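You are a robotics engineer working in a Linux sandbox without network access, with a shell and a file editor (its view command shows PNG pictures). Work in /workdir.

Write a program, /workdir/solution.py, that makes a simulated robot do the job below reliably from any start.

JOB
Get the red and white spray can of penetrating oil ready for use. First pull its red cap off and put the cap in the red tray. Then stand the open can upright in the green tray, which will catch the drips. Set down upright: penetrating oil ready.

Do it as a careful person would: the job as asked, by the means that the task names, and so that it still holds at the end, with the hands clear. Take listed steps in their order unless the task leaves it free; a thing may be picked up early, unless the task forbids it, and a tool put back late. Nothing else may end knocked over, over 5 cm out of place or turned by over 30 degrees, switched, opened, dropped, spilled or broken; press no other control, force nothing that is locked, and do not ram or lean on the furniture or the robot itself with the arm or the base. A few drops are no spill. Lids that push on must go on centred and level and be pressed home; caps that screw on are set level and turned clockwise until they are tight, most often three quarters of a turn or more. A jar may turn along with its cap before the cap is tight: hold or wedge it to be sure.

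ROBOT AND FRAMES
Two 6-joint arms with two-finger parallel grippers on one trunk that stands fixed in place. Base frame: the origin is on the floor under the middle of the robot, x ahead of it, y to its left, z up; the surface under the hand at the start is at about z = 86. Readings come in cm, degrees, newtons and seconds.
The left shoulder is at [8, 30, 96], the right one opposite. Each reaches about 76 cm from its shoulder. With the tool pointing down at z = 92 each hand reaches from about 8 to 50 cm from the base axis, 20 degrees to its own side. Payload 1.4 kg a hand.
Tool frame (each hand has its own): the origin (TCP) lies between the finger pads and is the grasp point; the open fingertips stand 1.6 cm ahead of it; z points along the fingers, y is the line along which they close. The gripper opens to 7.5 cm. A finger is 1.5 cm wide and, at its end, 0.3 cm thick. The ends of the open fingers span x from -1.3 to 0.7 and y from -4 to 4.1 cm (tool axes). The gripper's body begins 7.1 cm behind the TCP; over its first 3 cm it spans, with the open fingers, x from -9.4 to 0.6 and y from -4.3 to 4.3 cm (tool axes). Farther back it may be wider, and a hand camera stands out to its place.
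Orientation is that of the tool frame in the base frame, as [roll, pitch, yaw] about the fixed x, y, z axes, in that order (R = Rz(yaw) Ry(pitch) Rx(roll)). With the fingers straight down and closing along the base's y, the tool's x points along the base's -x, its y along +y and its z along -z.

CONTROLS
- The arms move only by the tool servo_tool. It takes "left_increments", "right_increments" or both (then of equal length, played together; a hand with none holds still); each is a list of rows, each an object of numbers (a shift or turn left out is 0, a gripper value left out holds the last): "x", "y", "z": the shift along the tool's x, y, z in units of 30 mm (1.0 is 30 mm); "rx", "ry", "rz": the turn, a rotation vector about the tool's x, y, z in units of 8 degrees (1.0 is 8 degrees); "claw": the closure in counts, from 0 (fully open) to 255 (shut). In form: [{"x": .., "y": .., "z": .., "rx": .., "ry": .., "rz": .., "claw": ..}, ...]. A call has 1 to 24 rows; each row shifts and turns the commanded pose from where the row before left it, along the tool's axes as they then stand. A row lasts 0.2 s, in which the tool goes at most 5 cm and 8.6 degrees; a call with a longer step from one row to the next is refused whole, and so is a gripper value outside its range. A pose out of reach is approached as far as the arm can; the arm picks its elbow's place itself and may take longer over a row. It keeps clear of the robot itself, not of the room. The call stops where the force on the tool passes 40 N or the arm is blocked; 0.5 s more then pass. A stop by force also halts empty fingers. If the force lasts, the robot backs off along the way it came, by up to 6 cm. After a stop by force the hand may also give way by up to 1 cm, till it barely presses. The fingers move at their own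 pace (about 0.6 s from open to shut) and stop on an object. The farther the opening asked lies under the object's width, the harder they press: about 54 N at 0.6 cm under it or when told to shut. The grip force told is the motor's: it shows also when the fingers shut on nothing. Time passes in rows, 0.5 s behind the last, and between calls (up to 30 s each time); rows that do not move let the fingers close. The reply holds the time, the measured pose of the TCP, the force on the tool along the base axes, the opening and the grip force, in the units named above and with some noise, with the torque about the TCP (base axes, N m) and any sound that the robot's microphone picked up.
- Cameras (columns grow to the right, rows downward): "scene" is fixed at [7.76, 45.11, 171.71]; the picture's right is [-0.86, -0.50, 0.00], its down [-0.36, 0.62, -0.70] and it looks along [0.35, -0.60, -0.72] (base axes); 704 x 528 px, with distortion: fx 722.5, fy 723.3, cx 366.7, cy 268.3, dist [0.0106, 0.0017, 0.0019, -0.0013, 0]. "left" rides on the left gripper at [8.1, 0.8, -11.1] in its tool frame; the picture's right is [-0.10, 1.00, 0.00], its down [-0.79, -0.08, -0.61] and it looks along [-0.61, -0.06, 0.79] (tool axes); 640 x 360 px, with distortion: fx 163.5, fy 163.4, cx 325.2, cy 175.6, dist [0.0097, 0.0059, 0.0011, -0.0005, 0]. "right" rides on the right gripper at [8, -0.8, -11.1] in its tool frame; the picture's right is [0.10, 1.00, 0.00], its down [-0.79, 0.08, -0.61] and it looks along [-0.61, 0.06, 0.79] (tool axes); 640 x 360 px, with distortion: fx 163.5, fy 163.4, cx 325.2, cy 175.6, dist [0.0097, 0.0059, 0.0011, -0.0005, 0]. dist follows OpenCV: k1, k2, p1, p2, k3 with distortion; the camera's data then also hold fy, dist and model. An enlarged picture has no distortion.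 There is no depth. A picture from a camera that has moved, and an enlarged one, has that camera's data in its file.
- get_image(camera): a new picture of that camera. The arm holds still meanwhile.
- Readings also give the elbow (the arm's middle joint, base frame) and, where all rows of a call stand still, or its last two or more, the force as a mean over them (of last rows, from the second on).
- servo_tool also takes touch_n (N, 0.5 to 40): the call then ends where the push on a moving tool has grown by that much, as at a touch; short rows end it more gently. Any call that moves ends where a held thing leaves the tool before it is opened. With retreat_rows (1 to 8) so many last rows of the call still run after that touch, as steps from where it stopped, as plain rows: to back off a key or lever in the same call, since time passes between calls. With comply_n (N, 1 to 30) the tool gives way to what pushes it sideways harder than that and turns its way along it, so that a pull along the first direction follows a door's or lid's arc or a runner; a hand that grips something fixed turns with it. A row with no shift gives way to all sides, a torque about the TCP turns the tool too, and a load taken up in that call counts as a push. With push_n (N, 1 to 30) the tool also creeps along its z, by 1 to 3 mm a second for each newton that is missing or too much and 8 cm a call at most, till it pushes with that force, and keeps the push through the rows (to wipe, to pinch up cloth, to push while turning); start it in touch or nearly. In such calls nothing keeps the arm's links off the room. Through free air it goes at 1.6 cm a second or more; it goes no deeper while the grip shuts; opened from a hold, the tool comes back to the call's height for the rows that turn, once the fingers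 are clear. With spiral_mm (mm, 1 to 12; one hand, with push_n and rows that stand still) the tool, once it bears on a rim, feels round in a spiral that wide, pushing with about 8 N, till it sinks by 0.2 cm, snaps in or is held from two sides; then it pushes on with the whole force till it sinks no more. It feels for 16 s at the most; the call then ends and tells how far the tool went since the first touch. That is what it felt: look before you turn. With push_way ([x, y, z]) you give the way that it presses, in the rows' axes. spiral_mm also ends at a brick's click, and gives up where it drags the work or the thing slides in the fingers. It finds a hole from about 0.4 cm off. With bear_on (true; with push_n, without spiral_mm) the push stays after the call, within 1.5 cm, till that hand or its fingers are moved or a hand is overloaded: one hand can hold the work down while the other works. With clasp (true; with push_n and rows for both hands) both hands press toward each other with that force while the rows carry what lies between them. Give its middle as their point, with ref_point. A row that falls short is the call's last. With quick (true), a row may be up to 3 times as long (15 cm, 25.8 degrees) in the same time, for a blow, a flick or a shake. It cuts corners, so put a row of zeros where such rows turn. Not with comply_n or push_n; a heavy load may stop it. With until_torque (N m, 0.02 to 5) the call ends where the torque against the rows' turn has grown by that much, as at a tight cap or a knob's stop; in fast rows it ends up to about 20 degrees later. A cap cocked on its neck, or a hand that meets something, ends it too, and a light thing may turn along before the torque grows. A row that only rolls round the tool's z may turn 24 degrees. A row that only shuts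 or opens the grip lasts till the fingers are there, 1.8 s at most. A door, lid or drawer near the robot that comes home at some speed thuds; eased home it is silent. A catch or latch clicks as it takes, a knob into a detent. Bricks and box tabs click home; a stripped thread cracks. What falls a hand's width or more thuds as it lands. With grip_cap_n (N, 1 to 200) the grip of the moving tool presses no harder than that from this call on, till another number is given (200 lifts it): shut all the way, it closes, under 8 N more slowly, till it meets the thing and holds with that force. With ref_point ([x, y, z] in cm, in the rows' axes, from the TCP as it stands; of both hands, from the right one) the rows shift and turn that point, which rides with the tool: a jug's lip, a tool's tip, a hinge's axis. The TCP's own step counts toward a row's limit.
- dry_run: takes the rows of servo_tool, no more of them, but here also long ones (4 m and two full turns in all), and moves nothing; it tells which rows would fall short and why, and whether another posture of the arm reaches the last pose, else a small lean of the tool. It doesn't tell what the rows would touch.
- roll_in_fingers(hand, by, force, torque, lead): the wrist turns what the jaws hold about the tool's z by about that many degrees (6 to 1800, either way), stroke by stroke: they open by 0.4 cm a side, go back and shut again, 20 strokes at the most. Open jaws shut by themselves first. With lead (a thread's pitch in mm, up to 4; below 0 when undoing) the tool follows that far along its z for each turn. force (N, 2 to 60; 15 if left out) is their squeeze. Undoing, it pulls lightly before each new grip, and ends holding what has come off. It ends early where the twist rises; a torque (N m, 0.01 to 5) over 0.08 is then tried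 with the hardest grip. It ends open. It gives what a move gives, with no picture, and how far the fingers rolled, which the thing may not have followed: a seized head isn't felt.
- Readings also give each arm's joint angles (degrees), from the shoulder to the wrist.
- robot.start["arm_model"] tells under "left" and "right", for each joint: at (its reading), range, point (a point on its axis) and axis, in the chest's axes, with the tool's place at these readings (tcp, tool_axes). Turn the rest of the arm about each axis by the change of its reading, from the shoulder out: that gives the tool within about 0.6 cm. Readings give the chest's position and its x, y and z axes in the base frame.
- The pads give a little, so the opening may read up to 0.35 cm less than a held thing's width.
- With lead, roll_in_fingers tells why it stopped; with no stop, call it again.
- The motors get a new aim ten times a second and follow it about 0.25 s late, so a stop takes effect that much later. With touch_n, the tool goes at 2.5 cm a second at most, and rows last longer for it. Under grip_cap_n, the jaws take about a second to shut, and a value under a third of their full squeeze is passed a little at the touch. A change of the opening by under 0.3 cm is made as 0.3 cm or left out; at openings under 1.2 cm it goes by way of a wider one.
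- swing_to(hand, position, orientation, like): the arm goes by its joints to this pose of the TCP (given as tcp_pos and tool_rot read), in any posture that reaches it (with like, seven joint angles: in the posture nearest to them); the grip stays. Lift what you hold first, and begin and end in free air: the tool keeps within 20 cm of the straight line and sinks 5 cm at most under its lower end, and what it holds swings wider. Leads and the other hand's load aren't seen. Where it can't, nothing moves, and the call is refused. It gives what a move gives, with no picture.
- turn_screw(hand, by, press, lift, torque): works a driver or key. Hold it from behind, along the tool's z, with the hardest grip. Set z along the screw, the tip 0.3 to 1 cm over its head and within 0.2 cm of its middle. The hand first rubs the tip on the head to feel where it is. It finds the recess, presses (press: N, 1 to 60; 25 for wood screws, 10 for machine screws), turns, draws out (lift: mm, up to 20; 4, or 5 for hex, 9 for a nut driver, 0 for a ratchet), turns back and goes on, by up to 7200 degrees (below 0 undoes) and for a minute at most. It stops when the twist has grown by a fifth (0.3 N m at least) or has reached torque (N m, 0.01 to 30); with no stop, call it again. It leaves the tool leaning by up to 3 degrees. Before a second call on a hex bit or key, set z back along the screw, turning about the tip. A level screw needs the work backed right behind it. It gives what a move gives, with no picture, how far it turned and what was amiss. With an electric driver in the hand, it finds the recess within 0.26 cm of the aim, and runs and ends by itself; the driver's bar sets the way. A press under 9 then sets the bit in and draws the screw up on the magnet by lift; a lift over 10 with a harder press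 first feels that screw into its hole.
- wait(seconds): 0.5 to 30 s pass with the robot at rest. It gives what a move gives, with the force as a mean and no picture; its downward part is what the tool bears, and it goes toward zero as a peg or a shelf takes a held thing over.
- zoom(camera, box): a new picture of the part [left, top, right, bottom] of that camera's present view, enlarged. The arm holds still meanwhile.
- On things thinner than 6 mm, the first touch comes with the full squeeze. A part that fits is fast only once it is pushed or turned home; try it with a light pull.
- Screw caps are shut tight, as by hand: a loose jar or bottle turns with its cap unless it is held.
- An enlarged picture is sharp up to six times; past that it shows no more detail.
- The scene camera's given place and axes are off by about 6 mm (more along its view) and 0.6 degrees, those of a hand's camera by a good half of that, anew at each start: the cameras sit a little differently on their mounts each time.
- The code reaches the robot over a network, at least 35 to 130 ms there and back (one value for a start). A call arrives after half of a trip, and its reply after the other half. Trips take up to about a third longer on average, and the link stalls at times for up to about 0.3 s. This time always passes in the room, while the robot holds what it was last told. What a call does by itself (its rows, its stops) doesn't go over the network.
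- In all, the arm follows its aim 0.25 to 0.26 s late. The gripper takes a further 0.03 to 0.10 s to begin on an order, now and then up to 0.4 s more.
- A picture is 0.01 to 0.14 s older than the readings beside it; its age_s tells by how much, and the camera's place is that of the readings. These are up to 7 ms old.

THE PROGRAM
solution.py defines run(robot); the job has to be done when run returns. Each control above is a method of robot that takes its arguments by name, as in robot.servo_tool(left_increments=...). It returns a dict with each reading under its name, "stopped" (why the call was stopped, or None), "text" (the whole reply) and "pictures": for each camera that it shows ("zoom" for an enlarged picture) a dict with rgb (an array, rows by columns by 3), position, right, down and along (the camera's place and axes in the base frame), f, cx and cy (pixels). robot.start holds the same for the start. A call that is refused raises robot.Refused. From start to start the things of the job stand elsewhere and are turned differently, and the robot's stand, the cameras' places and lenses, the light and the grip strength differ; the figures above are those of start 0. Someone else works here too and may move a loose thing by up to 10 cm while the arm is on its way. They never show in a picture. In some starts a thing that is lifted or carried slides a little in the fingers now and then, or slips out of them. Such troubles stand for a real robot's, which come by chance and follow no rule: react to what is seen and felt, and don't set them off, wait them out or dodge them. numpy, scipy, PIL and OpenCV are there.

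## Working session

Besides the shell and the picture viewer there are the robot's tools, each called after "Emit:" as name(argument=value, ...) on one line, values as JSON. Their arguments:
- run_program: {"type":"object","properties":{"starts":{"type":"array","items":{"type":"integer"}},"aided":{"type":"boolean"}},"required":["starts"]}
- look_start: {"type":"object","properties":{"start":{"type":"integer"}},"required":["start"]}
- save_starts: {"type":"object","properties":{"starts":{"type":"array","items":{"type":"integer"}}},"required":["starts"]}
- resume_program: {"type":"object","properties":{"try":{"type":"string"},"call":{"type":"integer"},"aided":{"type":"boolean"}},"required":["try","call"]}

Start 0 reads:
time: 0.0
left_tcp_pos: [39.7, 30.06, 88.58]
left_tool_rot: [-179.6, 0.1, -180.0]
left_contact_force: [0.7, -0.2, 0.4]
left_moment: [0.0, 0.0, -0.01]
left_finger_gap: 7.5
left_grasp_force: 0.1
left_joint angles: [-0.2, 26.6, 0.0, 93.2, 60.1, 89.6, -0.3]
left_elbow: [19.82, 30.1, 119.59]
right_tcp_pos: [39.92, -29.97, 88.48]
right_tool_rot: [-179.7, 0.5, -179.6]
right_contact_force: [0.3, 0.5, 0.6]
right_moment: [-0.02, 0.03, 0.02]
right_finger_gap: 7.5
right_grasp_force: 0.1
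right_joint angles: [0.2, 26.7, 0.0, 93.2, 59.5, 90.3, -0.2]
right_elbow: [19.9, -29.9, 119.59]
chest position: [-0.01, 0.01, 96.01]
chest axes: [[1.0, 0.0, 0.0], [0.0, 1.0, 0.0], [0.0, 0.0, 1.0]]
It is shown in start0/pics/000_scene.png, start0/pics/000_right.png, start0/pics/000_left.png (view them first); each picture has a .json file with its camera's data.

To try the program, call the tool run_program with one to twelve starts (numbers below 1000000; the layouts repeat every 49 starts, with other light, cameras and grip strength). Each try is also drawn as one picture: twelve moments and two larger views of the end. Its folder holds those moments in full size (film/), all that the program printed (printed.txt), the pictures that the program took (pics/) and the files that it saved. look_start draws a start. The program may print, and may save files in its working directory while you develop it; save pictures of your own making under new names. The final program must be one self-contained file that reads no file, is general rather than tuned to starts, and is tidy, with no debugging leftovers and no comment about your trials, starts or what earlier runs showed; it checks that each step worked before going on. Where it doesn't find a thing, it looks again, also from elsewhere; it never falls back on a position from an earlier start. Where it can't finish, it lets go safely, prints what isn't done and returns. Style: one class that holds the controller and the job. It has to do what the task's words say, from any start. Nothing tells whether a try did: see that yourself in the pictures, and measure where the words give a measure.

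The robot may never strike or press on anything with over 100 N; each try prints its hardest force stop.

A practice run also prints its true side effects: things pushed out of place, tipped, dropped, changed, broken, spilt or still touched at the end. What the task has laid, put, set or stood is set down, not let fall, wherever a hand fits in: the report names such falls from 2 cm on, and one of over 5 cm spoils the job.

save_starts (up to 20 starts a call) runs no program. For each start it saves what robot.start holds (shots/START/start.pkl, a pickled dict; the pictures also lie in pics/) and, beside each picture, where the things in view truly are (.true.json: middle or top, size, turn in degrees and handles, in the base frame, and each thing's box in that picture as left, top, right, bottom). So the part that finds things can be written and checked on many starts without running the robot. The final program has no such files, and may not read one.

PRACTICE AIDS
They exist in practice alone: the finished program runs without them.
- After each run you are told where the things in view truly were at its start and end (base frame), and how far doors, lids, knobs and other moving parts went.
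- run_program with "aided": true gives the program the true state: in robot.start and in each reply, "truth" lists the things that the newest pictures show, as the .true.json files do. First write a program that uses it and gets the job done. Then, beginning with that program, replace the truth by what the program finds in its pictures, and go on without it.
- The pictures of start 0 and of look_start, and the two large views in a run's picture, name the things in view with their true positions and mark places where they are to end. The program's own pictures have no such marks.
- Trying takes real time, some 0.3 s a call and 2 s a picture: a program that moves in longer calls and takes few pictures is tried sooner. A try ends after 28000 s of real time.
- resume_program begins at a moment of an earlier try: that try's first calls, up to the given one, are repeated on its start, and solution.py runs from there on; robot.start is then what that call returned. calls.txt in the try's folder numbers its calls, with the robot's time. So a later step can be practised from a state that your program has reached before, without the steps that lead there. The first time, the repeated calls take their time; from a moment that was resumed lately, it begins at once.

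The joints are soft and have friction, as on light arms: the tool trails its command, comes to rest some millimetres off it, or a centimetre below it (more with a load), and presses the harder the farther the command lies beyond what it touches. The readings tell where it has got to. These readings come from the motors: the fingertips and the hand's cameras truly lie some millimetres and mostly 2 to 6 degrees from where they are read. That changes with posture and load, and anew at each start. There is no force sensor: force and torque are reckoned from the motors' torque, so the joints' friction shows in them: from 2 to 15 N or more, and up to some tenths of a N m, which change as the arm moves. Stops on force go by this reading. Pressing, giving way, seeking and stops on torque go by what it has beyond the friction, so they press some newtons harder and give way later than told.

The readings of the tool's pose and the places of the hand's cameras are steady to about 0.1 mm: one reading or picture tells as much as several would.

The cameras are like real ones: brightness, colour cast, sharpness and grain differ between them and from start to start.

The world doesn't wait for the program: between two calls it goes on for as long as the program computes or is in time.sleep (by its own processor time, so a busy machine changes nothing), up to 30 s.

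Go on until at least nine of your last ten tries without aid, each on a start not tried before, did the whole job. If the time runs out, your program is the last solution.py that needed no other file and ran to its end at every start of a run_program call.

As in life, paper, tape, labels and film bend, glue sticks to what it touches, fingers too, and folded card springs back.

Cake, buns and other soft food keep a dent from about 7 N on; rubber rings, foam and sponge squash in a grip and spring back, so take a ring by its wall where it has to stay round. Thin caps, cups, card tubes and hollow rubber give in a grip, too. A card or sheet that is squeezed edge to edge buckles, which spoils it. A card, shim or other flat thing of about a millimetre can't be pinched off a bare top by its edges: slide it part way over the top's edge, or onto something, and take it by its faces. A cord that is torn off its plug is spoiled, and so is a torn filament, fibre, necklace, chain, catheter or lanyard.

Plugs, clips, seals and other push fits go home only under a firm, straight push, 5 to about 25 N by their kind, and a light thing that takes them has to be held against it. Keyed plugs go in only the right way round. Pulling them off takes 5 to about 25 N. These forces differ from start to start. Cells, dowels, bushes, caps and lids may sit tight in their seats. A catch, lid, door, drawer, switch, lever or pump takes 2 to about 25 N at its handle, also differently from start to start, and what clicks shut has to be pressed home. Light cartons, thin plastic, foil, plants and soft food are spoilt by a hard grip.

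```bash
cd /workdir; ls -laR . | head -50; cat start0/pics/*.json; nproc; free -g; python3 -c "import cv2, scipy, numpy; print(cv2.__version__, scipy.__version__, numpy.__version__)"
```

```text
.:
total 16
drwxr-xr-x  4 agent agent 4096 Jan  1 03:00 .
drwxr-xr-x 22 root  root  4096 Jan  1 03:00 ..
drwxr-xr-x  2 agent agent 4096 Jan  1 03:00 pics
drwxr-xr-x  3 agent agent 4096 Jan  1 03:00 start0

./pics:
total 8
drwxr-xr-x 2 agent agent 4096 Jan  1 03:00 .
drwxr-xr-x 4 agent agent 4096 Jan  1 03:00 ..

./start0:
total 12
drwxr-xr-x 3 agent agent 4096 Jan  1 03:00 .
drwxr-xr-x 4 agent agent 4096 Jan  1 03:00 ..
drwxr-xr-x 2 agent agent 4096 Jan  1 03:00 pics

./start0/pics:
total 1276
drwxr-xr-x 2 agent agent   4096 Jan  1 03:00 .
drwxr-xr-x 3 agent agent   4096 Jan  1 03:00 ..
-rw-r--r-- 1 agent agent    272 Jan  1  1970 000_left.json
-rw-r--r-- 1 agent agent 346671 Jan  1  1970 000_left.png
-rw-r--r-- 1 agent agent    275 Jan  1  1970 000_right.json
-rw-r--r-- 1 agent agent 357165 Jan  1  1970 000_right.png
-rw-r--r-- 1 agent agent    272 Jan  1  1970 000_scene.json
-rw-r--r-- 1 agent agent 574103 Jan  1  1970 000_scene.png
{"position": [31.61, 30.9, 99.72], "right": [0.0975, 0.9953, -0.007], "down": [0.7852, -0.0726, 0.615], "along": [0.6115, -0.0655, -0.7885], "f": 163.5, "cx": 325.2, "cy": 175.6, "fy": 163.4, "dist": [0.0097, 0.0059, 0.0011, -0.0005, 0], "model": "radial", "age_s": 0.105}{"position": [31.74, -30.76, 99.48], "right": [-0.1057, 0.9943, -0.0075], "down": [0.7797, 0.0875, 0.6199], "along": [0.6171, 0.0596, -0.7846], "f": 163.5, "cx": 325.2, "cy": 175.6, "fy": 163.4, "dist": [0.0097, 0.0059, 0.0011, -0.0005, 0], "model": "radial", "age_s": 0.107}{"position": [7.76, 45.11, 171.71], "right": [-0.8648, -0.5022, 0.0], "down": [-0.3603, 0.6205, -0.6966], "along":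 [0.3498, -0.6024, -0.7175], "f": 722.5, "cx": 366.7, "cy": 268.3, "fy": 723.3, "dist": [0.0106, 0.0017, 0.0019, -0.0013, 0], "model": "radial", "age_s": 0.1}2
               total        used        free      shared  buff/cache   available
Mem:               3           0           3           0           0           3
Swap:              0           0           0
4.12.0 1.16.1 2.3.5
```

View /workdir/start0/pics/000_scene.png

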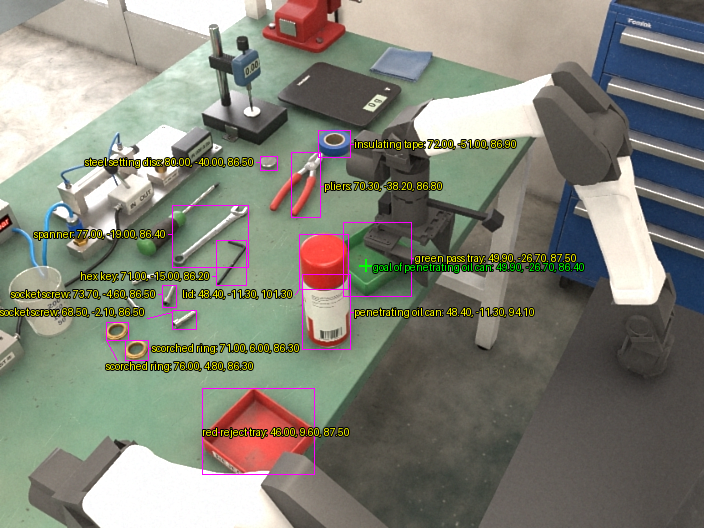

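View /workdir/start0/pics/000_right.png

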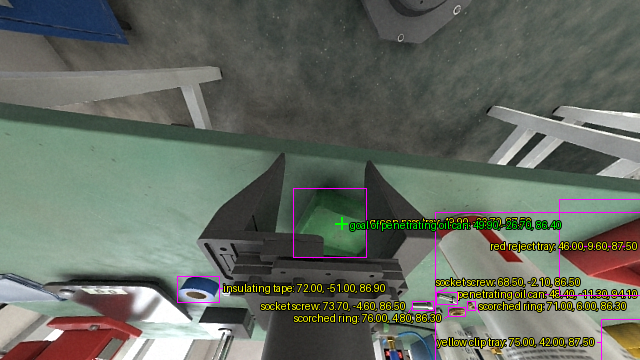

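View /workdir/start0/pics/000_left.png

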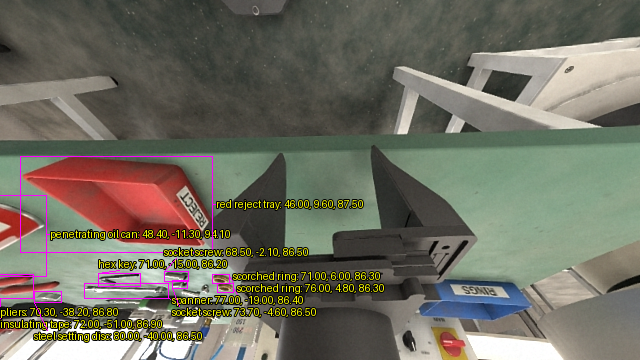

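Emit:
save_starts(starts=[0,1,2,3,4,5,6,7,8,9,10,11,12,13,14,15,16,17,18,19])

```text
shots/0: start.pkl, pics/000_scene.true.json, pics/000_right.true.json, pics/000_left.true.json
shots/1: start.pkl, pics/000_scene.true.json, pics/000_right.true.json, pics/000_left.true.json
shots/2: start.pkl, pics/000_scene.true.json, pics/000_right.true.json, pics/000_left.true.json
shots/3: start.pkl, pics/000_scene.true.json, pics/000_right.true.json, pics/000_left.true.json
shots/4: start.pkl, pics/000_scene.true.json, pics/000_right.true.json, pics/000_left.true.json
shots/5: start.pkl, pics/000_scene.true.json, pics/000_right.true.json, pics/000_left.true.json
shots/6: start.pkl, pics/000_scene.true.json, pics/000_right.true.json, pics/000_left.true.json
shots/7: start.pkl, pics/000_scene.true.json, pics/000_right.true.json, pics/000_left.true.json
shots/8: start.pkl, pics/000_scene.true.json, pics/000_right.true.json, pics/000_left.true.json
shots/9: start.pkl, pics/000_scene.true.json, pics/000_right.true.json, pics/000_left.true.json
shots/10: start.pkl, pics/000_scene.true.json, pics/000_right.true.json, pics/000_left.true.json
shots/11: start.pkl, pics/000_scene.true.json, pics/000_right.true.json, pics/000_left.true.json
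shots/12: start.pkl, pics/000_scene.true.json, pics/000_right.true.json, pics/000_left.true.json
shots/13: start.pkl, pics/000_scene.true.json, pics/000_right.true.json, pics/000_left.true.json
shots/14: start.pkl, pics/000_scene.true.json, pics/000_right.true.json, pics/000_left.true.json
shots/15: start.pkl, pics/000_scene.true.json, pics/000_right.true.json, pics/000_left.true.json
shots/16: start.pkl, pics/000_scene.true.json, pics/000_right.true.json, pics/000_left.true.json
shots/17: start.pkl, pics/000_scene.true.json, pics/000_right.true.json, pics/000_left.true.json
shots/18: start.pkl, pics/000_scene.true.json, pics/000_right.true.json, pics/000_left.true.json
shots/19: start.pkl, pics/000_scene.true.json, pics/000_right.true.json, pics/000_left.true.json
```

```bash
cd /workdir; ls -R shots/0; cat shots/0/pics/000_scene.true.json; python3 -c "
import pickle
d=pickle.load(open('shots/0/start.pkl','rb'))
for k,v in d.items():
    if k=='pictures':
        for c,p in v.items(): print(c,{a:(b if a!='rgb' else b.shape) for a,b in p.items()})
    else: print(k,':',v)
"
```

```text
shots/0:
pics
start.pkl

shots/0/pics:
000_left.json
000_left.png
000_left.true.json
000_right.json
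000_right.png
000_right.true.json
000_scene.json
000_scene.png
000_scene.true.json
{"time_s": 0.0, "things": [{"name": "penetrating oil can", "centre": [48.4, -11.3, 94.1], "size": [6.6, 6.6, 16.2], "yaw": 100.0, "tilt": 0, "foot_top_z": [86.0, 102.1], "box": [302, 274, 350, 349]}, {"name": "reject tray", "top": [46.0, 9.6, 86.4], "size": [10.4, 9.4], "yaw": 173.0}, {"name": "good tray", "top": [49.9, -26.7, 86.4], "size": [10.4, 9.4], "yaw": 72.0}, {"name": "green pass tray", "centre": [49.9, -26.7, 87.5], "size": [11.0, 10.0, 3.0], "yaw": 72.0, "tilt": 0, "foot_top_z": [86.0, 89.0], "box": [343, 222, 411, 296]}, {"name": "red reject tray", "centre": [46.0, 9.6, 87.5], "size": [11.0, 10.0, 3.0], "yaw": 173.0, "tilt": 0, "foot_top_z": [86.0, 89.0], "box": [202, 388, 314, 474]}, {"name": "lid", "centre": [48.4, -11.3, 101.3], "size": [6.6, 6.6, 4.6], "yaw": 100.0, "tilt": 0, "foot_top_z": [99.0, 103.6], "box": [299, 234, 348, 289]}, {"name": "pliers", "centre": [70.3, -38.2, 86.8], "size": [17.3, 4.0, 1.6], "yaw": -80.0, "tilt": 1, "foot_top_z": [85.8, 87.7], "handles": [[70.3, -34.1, 86.7]], "box": [291, 152, 320, 217]}, {"name": "hex key", "centre": [71.0, -15.0, 86.2], "size": [9.5, 3.6, 0.5], "yaw": -82.0, "tilt": 0, "foot_top_z": [86.0, 86.5], "handles": [[69.4, -14.3, 86.2]], "box": [216, 240, 246, 285]}, {"name": "yellow clip tray", "centre": [75.0, 42.0, 87.5], "size": [11.0, 10.0, 3.0], "yaw": -90.0, "tilt": 0, "foot_top_z": [86.0, 89.0]}, {"name": "insulating tape", "centre": [72.0, -51.0, 86.9], "size": [6.2, 6.2, 1.9], "yaw": -90.0, "tilt": 0, "foot_top_z": [86.0, 87.9], "box": [318, 130, 350, 157]}, {"name": "spanner", "centre": [77.0, -19.0, 86.4], "size": [17.4, 3.0, 0.9], "yaw": -94.0, "tilt": 1, "foot_top_z": [85.8, 86.9], "handles": [[76.9, -19.1, 86.4]],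 "box": [172, 205, 248, 267]}, {"name": "scorched ring", "centre": [71.0, 6.0, 86.3], "size": [3.3, 3.1, 0.7], "yaw": -90.0, "tilt": 0, "foot_top_z": [86.0, 86.7], "box": [125, 340, 148, 360]}, {"name": "socket screw", "centre": [68.5, -2.1, 86.5], "size": [3.8, 1.3, 1.3], "yaw": -102.0, "tilt": 23, "foot_top_z": [85.5, 87.5], "box": [172, 310, 196, 329]}, {"name": "steel setting disc", "centre": [80.0, -40.0, 86.5], "size": [3.2, 3.2, 1.0], "yaw": -90.0, "tilt": 0, "foot_top_z": [86.0, 87.0], "box": [260, 156, 277, 170]}, {"name": "socket screw", "centre": [73.7, -4.6, 86.5], "size": [3.8, 1.3, 1.3], "yaw": -66.0, "tilt": 23, "foot_top_z": [85.5, 87.5], "box": [162, 285, 176, 307]}, {"name": "scorched ring", "centre": [76.0, 4.8, 86.3], "size": [3.3, 3.1, 0.7], "yaw": -90.0, "tilt": 0, "foot_top_z": [86.0, 86.7], "box": [106, 322, 128, 340]}]}stopped : None
text : time: 0.0
left_tcp_pos: [39.7, 30.06, 88.58]
left_tool_rot: [-179.6, 0.1, -180.0]
left_contact_force: [0.7, -0.2, 0.4]
left_moment: [0.0, 0.0, -0.01]
left_finger_gap: 7.5
left_grasp_force: 0.1
left_joint angles: [-0.2, 26.6, 0.0, 93.2, 60.1, 89.6, -0.3]
left_elbow: [19.82, 30.1, 119.59]
right_tcp_pos: [39.92, -29.97, 88.48]
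right_tool_rot: [-179.7, 0.5, -179.6]
right_contact_force: [0.3, 0.5, 0.6]
right_moment: [-0.02, 0.03, 0.02]
right_finger_gap: 7.5
right_grasp_force: 0.1
right_joint angles: [0.2, 26.7, 0.0, 93.2, 59.5, 90.3, -0.2]
right_elbow: [19.9, -29.9, 119.59]
chest position: [-0.01, 0.01, 96.01]
chest axes: [[1.0, 0.0, 0.0], [0.0, 1.0, 0.0], [0.0, 0.0, 1.0]]
time : 0.0
left_tcp_pos : [39.7, 30.06, 88.58]
left_tool_rot : [-179.6, 0.1, -180.0]
left_contact_force : [0.7, -0.2, 0.4]
left_moment : [0.0, 0.0, -0.01]
left_finger_gap : 7.5
left_grasp_force : 0.1
left_joint angles : [-0.2, 26.6, 0.0, 93.2, 60.1, 89.6, -0.3]
left_elbow : [19.82, 30.1, 119.59]
right_tcp_pos : [39.92, -29.97, 88.48]
right_tool_rot : [-179.7, 0.5, -179.6]
right_contact_force : [0.3, 0.5, 0.6]
right_moment : [-0.02, 0.03, 0.02]
right_finger_gap : 7.5
right_grasp_force : 0.1
right_joint angles : [0.2, 26.7, 0.0, 93.2, 59.5, 90.3, -0.2]
right_elbow : [19.9, -29.9, 119.59]
chest position : [-0.01, 0.01, 96.01]
chest axes : [[1.0, 0.0, 0.0], [0.0, 1.0, 0.0], [0.0, 0.0, 1.0]]
scene {'position': array([  7.76,  45.11, 171.71]), 'right': array([-0.8648, -0.5022,  0.    ]), 'down': array([-0.3603,  0.6205, -0.6966]), 'along': array([ 0.3498, -0.6024, -0.7175]), 'f': 722.5, 'cx': 366.7, 'cy': 268.3, 'fy': 723.3, 'dist': array([ 0.0106,  0.0017,  0.0019, -0.0013,  0.    ]), 'model': 'radial', 'age_s': 0.1, 'rgb': (528, 704, 3)}
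right {'position': array([ 31.74, -30.76,  99.48]), 'right': array([-0.1057,  0.9943, -0.0075]), 'down': array([0.7797, 0.0875, 0.6199]), 'along': array([ 0.6171,  0.0596, -0.7846]), 'f': 163.5, 'cx': 325.2, 'cy': 175.6, 'fy': 163.4, 'dist': array([ 0.0097,  0.0059,  0.0011, -0.0005,  0.    ]), 'model': 'radial', 'age_s': 0.107, 'rgb': (360, 640, 3)}
left {'position': array([31.61, 30.9 , 99.72]), 'right': array([ 0.0975,  0.9953, -0.007 ]), 'down': array([ 0.7852, -0.0726,  0.615 ]), 'along': array([ 0.6115, -0.0655, -0.7885]), 'f': 163.5, 'cx': 325.2, 'cy': 175.6, 'fy': 163.4, 'dist': array([ 0.0097,  0.0059,  0.0011, -0.0005,  0.    ]), 'model': 'radial', 'age_s': 0.105, 'rgb': (360, 640, 3)}
arm_model : {'left': {'at': [-0.24, 26.64, 0.0, 93.18, 60.12, 89.61, -0.28], 'range': [[-148.0, 173.0], [-88.0, 118.0], [0.0, 0.0], [2.0, 175.0], [-88.0, 88.0], [2.0, 178.0], [-118.0, 118.0]], 'point': [[6.0, 30.0, -4.09], [8.0, 30.01, 0.0], [8.0, 30.01, 0.0], [19.84, 30.06, 23.6], [44.08, 30.16, 16.62], [48.03, 30.18, 9.22], [44.09, 30.14, 5.69]], 'axis': [[0.0, 0.0, -1.0], [-0.0043, 1.0, 0.0], [0.0, 0.0, 0.0], [-0.0043, 1.0, 0.0], [-0.0043, 1.0, 0.0], [1.0, 0.0043, 0.001], [-0.0011, 0.0068, 1.0]], 'slides': [False, False, False, False, False, False, False], 'tcp': [39.7, 30.05, -7.42], 'tool_axes': [[-1.0, 0.0006, -0.0011], [0.0006, 1.0, -0.0068], [0.0011, -0.0068, -1.0]]}, 'right': {'at': [0.23, 26.73, 0.0, 93.21, 59.55, 90.32, -0.21], 'range': [[-148.0, 173.0], [-88.0, 118.0], [0.0, 0.0], [2.0, 175.0], [-88.0, 88.0], [2.0, 178.0], [-118.0, 118.0]], 'point': [[6.0, -30.0, -4.09], [8.0, -29.99, 0.0], [8.0, -29.99, 0.0], [19.88, -29.94, 23.58], [44.1, -29.84, 16.55], [48.11, -29.83, 9.18], [44.2, -29.87, 5.62]], 'axis': [[0.0, 0.0, 1.0], [-0.004, 1.0, 0.0], [0.0, 0.0, 0.0], [-0.004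, 1.0, 0.0], [-0.004, 1.0, 0.0], [-1.0, -0.004, -0.0089], [0.0089, -0.0055, -0.9999]], 'slides': [False, False, False, False, False, False, False], 'tcp': [39.91, -29.97, -7.52], 'tool_axes': [[-0.9999, -0.0077, -0.0088], [-0.0076, 1.0, -0.0056], [0.0089, -0.0055, -0.9999]]}}
```

Emit:
save_starts(starts=[20,21,22,23,24,25,26,27,28,29,30,31,32,33,34,35,36,37,38,39])

```text
shots/20: start.pkl, pics/000_scene.true.json, pics/000_right.true.json, pics/000_left.true.json
shots/21: start.pkl, pics/000_scene.true.json, pics/000_right.true.json, pics/000_left.true.json
shots/22: start.pkl, pics/000_scene.true.json, pics/000_right.true.json, pics/000_left.true.json
shots/23: start.pkl, pics/000_scene.true.json, pics/000_right.true.json, pics/000_left.true.json
shots/24: start.pkl, pics/000_scene.true.json, pics/000_right.true.json, pics/000_left.true.json
shots/25: start.pkl, pics/000_scene.true.json, pics/000_right.true.json, pics/000_left.true.json
shots/26: start.pkl, pics/000_scene.true.json, pics/000_right.true.json, pics/000_left.true.json
shots/27: start.pkl, pics/000_scene.true.json, pics/000_right.true.json, pics/000_left.true.json
shots/28: start.pkl, pics/000_scene.true.json, pics/000_right.true.json, pics/000_left.true.json
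shots/29: start.pkl, pics/000_scene.true.json, pics/000_right.true.json, pics/000_left.true.json
shots/30: start.pkl, pics/000_scene.true.json, pics/000_right.true.json, pics/000_left.true.json
shots/31: start.pkl, pics/000_scene.true.json, pics/000_right.true.json, pics/000_left.true.json
shots/32: start.pkl, pics/000_scene.true.json, pics/000_right.true.json, pics/000_left.true.json
shots/33: start.pkl, pics/000_scene.true.json, pics/000_right.true.json, pics/000_left.true.json
shots/34: start.pkl, pics/000_scene.true.json, pics/000_right.true.json, pics/000_left.true.json
shots/35: start.pkl, pics/000_scene.true.json, pics/000_right.true.json, pics/000_left.true.json
shots/36: start.pkl, pics/000_scene.true.json, pics/000_right.true.json, pics/000_left.true.json
shots/37: start.pkl, pics/000_scene.true.json, pics/000_right.true.json, pics/000_left.true.json
shots/38: start.pkl, pics/000_scene.true.json, pics/000_right.true.json, pics/000_left.true.json
shots/39: start.pkl, pics/000_scene.true.json, pics/000_right.true.json, pics/000_left.true.json
```

```bash
cd /workdir; cat > tab.py <<'E'
import json,pickle,glob,os
for s in sorted(int(x) for x in os.listdir('shots')):
    t=json.load(open(f'shots/{s}/pics/000_scene.true.json'))['things']
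    d=pickle.load(open(f'shots/{s}/start.pkl','rb'))
    g=lambda n:[x for x in t if x['name']==n]
    o=f'{s:3d} '
    for n in ['penetrating oil can','lid','green pass tray','red reject tray']:
        x=g(n)
        if x: x=x[0]; o+=f"{x['centre']} {x['size'] if n in('penetrating oil can','lid') else x['yaw']} | "
        else: o+='-- | '
    print(o, d['pictures']['scene']['position'], d['left_tcp_pos'],d['right_tcp_pos'], d['chest position'])
E
python3 tab.py
```

```text
  0 [48.4, -11.3, 94.1] [6.6, 6.6, 16.2] | [48.4, -11.3, 101.3] [6.6, 6.6, 4.6] | [49.9, -26.7, 87.5] 72.0 | [46.0, 9.6, 87.5] 173.0 |  [  7.76  45.11 171.71] [39.7, 30.06, 88.58] [39.92, -29.97, 88.48] [-0.01, 0.01, 96.01]
  1 [52.0, 0.2, 94.1] [6.6, 6.6, 16.2] | -- | [39.3, -12.1, 87.5] 176.0 | [54.0, 33.4, 87.5] -128.0 |  [ 17.32  50.94 176.97] [39.73, 30.12, 88.58] [39.57, -29.98, 88.53] [-0.01, -0.01, 96.0]
  2 [63.5, -1.2, 94.1] [6.6, 6.6, 16.2] | [63.5, -1.2, 101.3] [6.6, 6.6, 4.6] | [50.0, -14.0, 87.5] -33.0 | [46.9, 31.5, 87.5] 67.0 |  [ 47.3   78.19 147.09] [30.68, 30.03, 88.61] [39.8, -30.16, 88.57] [0.01, 0.02, 96.02]
  3 [49.8, 3.2, 94.1] [6.6, 6.6, 16.2] | [49.8, 3.2, 101.3] [6.6, 6.6, 4.6] | [53.3, -14.9, 87.5] 144.0 | [57.2, 19.7, 87.5] -76.0 |  [ 90.52 -74.71 180.3 ] [39.77, 29.94, 88.5] [39.4, -29.73, 88.4] [-0.01, 0.01, 96.01]
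  4 [43.1, 2.8, 94.1] [6.6, 6.6, 16.2] | [43.1, 2.8, 101.3] [6.6, 6.6, 4.6] | [45.9, -21.7, 87.5] 171.0 | [53.7, 26.6, 87.5] 162.0 |  [ 67.12 -53.48 162.18] [39.67, 29.89, 88.5] [30.65, -30.15, 88.42] [0.01, 0.01, 96.02]
  5 [44.7, 3.0, 94.1] [6.6, 6.6, 16.2] | [44.7, 3.0, 101.3] [6.6, 6.6, 4.6] | [40.7, -19.4, 87.5] 32.0 | [57.9, 21.2, 87.5] 100.0 |  [ 37.95  62.94 157.33] [39.66, 29.79, 88.52] [30.62, -30.05, 88.43] [0.01, -0.0, 96.0]
  6 [56.4, 10.3, 94.1] [6.6, 6.6, 16.2] | [56.4, 10.3, 101.3] [6.6, 6.6, 4.6] | [50.0, -5.0, 87.5] 21.0 | [43.4, 26.7, 87.5] 28.0 |  [ 64.11 -63.6  150.42] [39.73, 29.97, 88.74] [39.63, -30.06, 88.51] [-0.01, 0.0, 96.01]
  7 [59.7, -12.2, 94.1] [6.6, 6.6, 16.2] | [59.7, -12.2, 101.3] [6.6, 6.6, 4.6] | [51.3, -28.1, 87.5] 135.0 | [50.7, 12.8, 87.5] -106.0 |  [122.84  58.57 174.82] [39.6, 29.96, 88.6] [39.86, -30.32, 88.55] [-0.0, -0.01, 95.99]
  8 [43.3, -3.0, 94.1] [6.6, 6.6, 16.2] | [43.3, -3.0, 101.3] [6.6, 6.6, 4.6] | [44.6, -21.5, 87.5] -30.0 | [44.7, 10.2, 87.5] 81.0 |  [ 72.87 -41.27 167.95] [39.89, 30.11, 88.64] [30.68, -30.25, 88.47] [0.02, 0.0, 95.99]
  9 [53.3, 5.0, 94.1] [6.6, 6.6, 16.2] | [53.3, 5.0, 101.3] [6.6, 6.6, 4.6] | [59.7, -27.0, 87.5] 86.0 | [51.2, 29.3, 87.5] 63.0 |  [121.91  62.12 183.15] [40.0, 29.82, 88.7] [39.73, -30.06, 88.51] [-0.0, -0.01, 95.99]
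 10 [45.2, 0.3, 94.1] [6.6, 6.6, 16.2] | [45.2, 0.3, 101.3] [6.6, 6.6, 4.6] | [55.7, -23.3, 87.5] -114.0 | [45.2, 20.1, 87.5] -154.0 |  [110.58 -15.06 155.99] [39.88, 30.32, 88.7] [39.87, -29.79, 88.55] [-0.02, 0.02, 96.0]
 11 [51.8, -2.0, 94.1] [6.6, 6.6, 16.2] | [51.8, -2.0, 101.3] [6.6, 6.6, 4.6] | [45.7, -23.1, 87.5] 0.0 | [56.5, 21.7, 87.5] -21.0 |  [104.66  30.22 148.82] [39.66, 29.95, 88.56] [30.31, -30.04, 88.39] [-0.0, 0.02, 96.02]
 12 [48.9, 8.7, 94.1] [6.6, 6.6, 16.2] | [48.9, 8.7, 101.3] [6.6, 6.6, 4.6] | [45.9, -3.8, 87.5] 103.0 | [54.2, 26.9, 87.5] -24.0 |  [ 74.15 -44.5  166.77] [39.92, 29.97, 88.54] [39.78, -29.88, 88.48] [0.01, 0.01, 96.0]
 13 [52.7, 12.0, 94.1] [6.6, 6.6, 16.2] | [52.7, 12.0, 101.3] [6.6, 6.6, 4.6] | [58.8, -11.9, 87.5] 86.0 | [55.7, 29.7, 87.5] 177.0 |  [ 79.03 -32.89 173.96] [39.78, 30.06, 88.7] [39.83, -29.76, 88.56] [0.0, 0.0, 96.0]
 14 [55.9, -7.1, 94.1] [6.6, 6.6, 16.2] | [55.9, -7.1, 101.3] [6.6, 6.6, 4.6] | [40.8, -20.9, 87.5] -59.0 | [51.6, 22.1, 87.5] -87.0 |  [ 89.54  44.73 148.87] [39.39, 29.75, 89.07] [30.69, -29.76, 88.47] [-0.01, 0.01, 96.0]
 15 [58.5, 7.7, 94.1] [6.6, 6.6, 16.2] | [58.5, 7.7, 101.3] [6.6, 6.6, 4.6] | [58.2, -25.9, 87.5] -114.0 | [57.5, 20.4, 87.5] -24.0 |  [ 67.57  64.45 157.53] [39.78, 30.05, 88.71] [39.75, -30.08, 88.57] [0.01, -0.01, 96.01]
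 16 [52.3, -10.9, 94.1] [6.6, 6.6, 16.2] | [52.3, -10.9, 101.3] [6.6, 6.6, 4.6] | [47.7, -29.1, 87.5] 7.0 | [37.9, 13.4, 87.5] 109.0 |  [ 95.45 -21.9  165.91] [39.74, 30.04, 88.57] [30.8, -29.85, 88.46] [0.01, 0.0, 95.99]
 17 [42.2, 2.7, 94.1] [6.6, 6.6, 16.2] | [42.2, 2.7, 101.3] [6.6, 6.6, 4.6] | [50.3, -23.3, 87.5] -107.0 | [53.7, 22.4, 87.5] -162.0 |  [ 92.21  51.83 146.77] [39.63, 29.98, 88.73] [39.84, -29.92, 88.6] [0.0, -0.01, 95.99]
 18 [57.5, -5.0, 94.1] [6.6, 6.6, 16.2] | [57.5, -5.0, 101.3] [6.6, 6.6, 4.6] | [47.0, -24.8, 87.5] 66.0 | [59.5, 18.7, 87.5] 149.0 |  [ 42.5  -51.82 171.57] [39.66, 30.32, 88.51] [30.62, -30.22, 88.44] [0.02, 0.01, 95.99]
 19 [53.5, -8.1, 94.1] [6.6, 6.6, 16.2] | [53.5, -8.1, 101.3] [6.6, 6.6, 4.6] | [67.0, -17.5, 87.5] 178.0 | [52.4, 30.8, 87.5] -25.0 |  [ 46.68 -61.81 159.97] [39.64, 30.1, 88.51] [39.67, -29.73, 88.43] [-0.01, -0.01, 96.01]
 20 [57.2, -5.5, 94.1] [6.6, 6.6, 16.2] | [57.2, -5.5, 101.3] [6.6, 6.6, 4.6] | [60.9, -18.4, 87.5] -8.0 | [55.1, 12.9, 87.5] -136.0 |  [111.6    8.55 156.05] [39.7, 29.79, 88.6] [39.92, -30.3, 88.59] [-0.0, -0.0, 96.01]
 21 [60.8, -5.2, 94.1] [6.6, 6.6, 16.2] | [60.8, -5.2, 101.3] [6.6, 6.6, 4.6] | [44.6, -6.8, 87.5] -3.0 | [66.4, 20.6, 87.5] 171.0 |  [ 59.67 -49.4  169.45] [39.3, 30.04, 89.08] [39.77, -29.97, 88.55] [0.02, 0.01, 96.0]
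 22 [64.6, 8.6, 94.1] [6.6, 6.6, 16.2] | [64.6, 8.6, 101.3] [6.6, 6.6, 4.6] | [60.0, -15.5, 87.5] 72.0 | [72.6, 21.7, 87.5] 47.0 |  [ 35.08  55.2  165.63] [39.77, 30.01, 88.53] [39.79, -29.95, 88.43] [-0.01, 0.01, 96.0]
 23 [47.7, -3.9, 94.1] [6.6, 6.6, 16.2] | [47.7, -3.9, 101.3] [6.6, 6.6, 4.6] | [41.4, -17.3, 87.5] -106.0 | [50.1, 14.7, 87.5] 161.0 |  [ 59.51  68.29 196.25] [39.76, 30.18, 89.67] [39.85, -29.93, 88.55] [0.0, -0.02, 95.98]
 24 [48.8, -0.7, 94.1] [6.6, 6.6, 16.2] | [48.8, -0.7, 101.3] [6.6, 6.6, 4.6] | [53.6, -26.7, 87.5] -175.0 | [48.5, 17.7, 87.5] -78.0 |  [ 97.32  39.   158.14] [39.65, 30.34, 88.72] [39.79, -29.69, 88.53] [-0.01, 0.01, 96.0]
 25 [52.4, -6.4, 94.1] [6.6, 6.6, 16.2] | [52.4, -6.4, 101.3] [6.6, 6.6, 4.6] | [55.2, -25.8, 87.5] 104.0 | [54.3, 26.0, 87.5] -3.0 |  [113.32 -29.46 147.99] [39.96, 29.96, 88.63] [39.73, -30.07, 88.53] [-0.01, -0.0, 96.0]
 26 [43.2, -9.6, 94.1] [6.6, 6.6, 16.2] | [43.2, -9.6, 101.3] [6.6, 6.6, 4.6] | [42.9, -29.2, 87.5] -81.0 | [44.8, 4.9, 87.5] -41.0 |  [105.77   5.61 153.55] [39.72, 29.96, 88.6] [30.66, -30.21, 88.44] [0.0, -0.0, 95.99]
 27 [47.7, 2.5, 94.1] [6.6, 6.6, 16.2] | [47.7, 2.5, 101.3] [6.6, 6.6, 4.6] | [43.3, -16.6, 87.5] -92.0 | [51.7, 15.1, 87.5] -10.0 |  [ 74.53 -42.22 163.65] [39.81, 29.77, 88.57] [39.43, -30.07, 88.49] [0.01, 0.01, 95.99]
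 28 [58.7, 1.1, 94.1] [6.6, 6.6, 16.2] | [58.7, 1.1, 101.3] [6.6, 6.6, 4.6] | [49.5, -22.0, 87.5] 45.0 | [46.1, 21.9, 87.5] -57.0 |  [ 77.88  54.77 157.84] [30.7, 30.02, 88.62] [39.81, -29.71, 88.5] [-0.0, -0.02, 95.98]
 29 [53.5, 12.5, 94.1] [6.6, 6.6, 16.2] | [53.5, 12.5, 101.3] [6.6, 6.6, 4.6] | [53.4, 1.3, 87.5] -100.0 | [40.9, 24.2, 87.5] 20.0 |  [ 26.66 -53.42 166.4 ] [39.66, 30.07, 88.9] [39.88, -29.93, 88.58] [0.0, -0.0, 96.0]
 30 [53.0, -8.5, 94.1] [6.6, 6.6, 16.2] | [53.0, -8.5, 101.3] [6.6, 6.6, 4.6] | [50.2, -24.6, 87.5] -109.0 | [54.7, 15.8, 87.5] -128.0 |  [ 67.91  56.41 162.37] [39.88, 29.94, 88.59] [39.85, -30.27, 88.46] [-0.01, 0.0, 95.97]
 31 [52.9, 10.2, 94.1] [6.6, 6.6, 16.2] | [52.9, 10.2, 101.3] [6.6, 6.6, 4.6] | [48.3, -16.1, 87.5] -156.0 | [55.7, 25.6, 87.5] -129.0 |  [ 88.75 -42.33 159.6 ] [39.35, 30.07, 89.18] [39.71, -30.07, 88.48] [0.01, -0.0, 95.98]
 32 [43.8, 1.5, 94.1] [6.6, 6.6, 16.2] | [43.8, 1.5, 101.3] [6.6, 6.6, 4.6] | [52.8, -12.2, 87.5] -98.0 | [56.4, 35.3, 87.5] 152.0 |  [110.48  63.32 188.58] [39.95, 29.71, 88.68] [39.92, -30.0, 88.54] [-0.02, -0.01, 95.99]
 33 [47.6, 4.6, 94.1] [6.6, 6.6, 16.2] | [47.6, 4.6, 101.3] [6.6, 6.6, 4.6] | [40.2, -31.4, 87.5] -92.0 | [50.1, 22.3, 87.5] -59.0 |  [133.33  -0.2  176.13] [39.76, 29.86, 88.53] [30.7, -30.06, 88.43] [0.0, 0.01, 96.0]
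 34 [47.7, 2.1, 94.1] [6.6, 6.6, 16.2] | [47.7, 2.1, 101.3] [6.6, 6.6, 4.6] | [55.4, -12.1, 87.5] 76.0 | [39.1, 16.1, 87.5] 82.0 |  [  3.71  31.61 172.73] [39.4, 29.86, 88.9] [39.87, -29.71, 88.55] [0.01, 0.01, 96.0]
 35 [42.0, -2.4, 94.1] [6.6, 6.6, 16.2] | -- | [46.8, -22.1, 87.5] 10.0 | [35.4, 20.8, 87.5] -94.0 |  [ 81.4   14.67 173.33] [49.8, 30.29, 88.43] [30.33, -29.96, 88.46] [-0.01, 0.02, 96.01]
 36 [48.1, -2.8, 94.1] [6.6, 6.6, 16.2] | [48.1, -2.8, 101.3] [6.6, 6.6, 4.6] | [62.1, -21.1, 87.5] -11.0 | [72.1, 22.4, 87.5] -43.0 |  [ 15.07 -33.99 173.17] [39.33, 30.05, 89.06] [39.77, -30.07, 88.46] [-0.0, -0.0, 95.99]
 37 [49.4, 3.5, 94.1] [6.6, 6.6, 16.2] | [49.4, 3.5, 101.3] [6.6, 6.6, 4.6] | [38.6, -11.4, 87.5] 119.0 | [36.9, 5.8, 87.5] 159.0 |  [ 89.98  -7.64 162.23] [39.76, 29.99, 88.47] [39.78, -29.72, 88.51] [-0.01, 0.0, 96.0]
 38 [53.6, 4.8, 94.1] [6.6, 6.6, 16.2] | [53.6, 4.8, 101.3] [6.6, 6.6, 4.6] | [44.6, -16.6, 87.5] -87.0 | [58.6, 22.7, 87.5] -33.0 |  [ 84.97  21.34 172.94] [39.84, 30.05, 88.55] [39.79, -29.89, 88.52] [-0.0, -0.01, 95.99]
 39 [47.0, 1.1, 94.1] [6.6, 6.6, 16.2] | [47.0, 1.1, 101.3] [6.6, 6.6, 4.6] | [55.8, -20.8, 87.5] 91.0 | [46.6, 20.9, 87.5] -14.0 |  [ 99.55  22.62 161.05] [30.6, 30.06, 88.59] [39.77, -30.13, 88.53] [-0.01, -0.0, 95.99]
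```

```bash
cd /workdir; cat > mont.py <<'E'
import sys,cv2,numpy as np
def mont(files,out,cols=4,w=480):
    ims=[cv2.imread(f) if isinstance(f,str) else f for f in files]
    h=int(w*ims[0].shape[0]/ims[0].shape[1])
    ims=[cv2.resize(i,(w,h),interpolation=cv2.INTER_AREA) for i in ims]
    while len(ims)%cols: ims.append(np.zeros_like(ims[0]))
    cv2.imwrite(out,np.vstack([np.hstack(ims[i:i+cols]) for i in range(0,len(ims),cols)]))
if __name__=='__main__':
    mont(sys.argv[4:],sys.argv[1],int(sys.argv[2]),int(sys.argv[3]))
E
mkdir -p v; python3 mont.py v/m1.png 4 480 $(for i in 0 1 2 3 4 5 6 7 8 9 10 11; do echo shots/$i/pics/000_scene.png; done)
```

```text
(no output)
```

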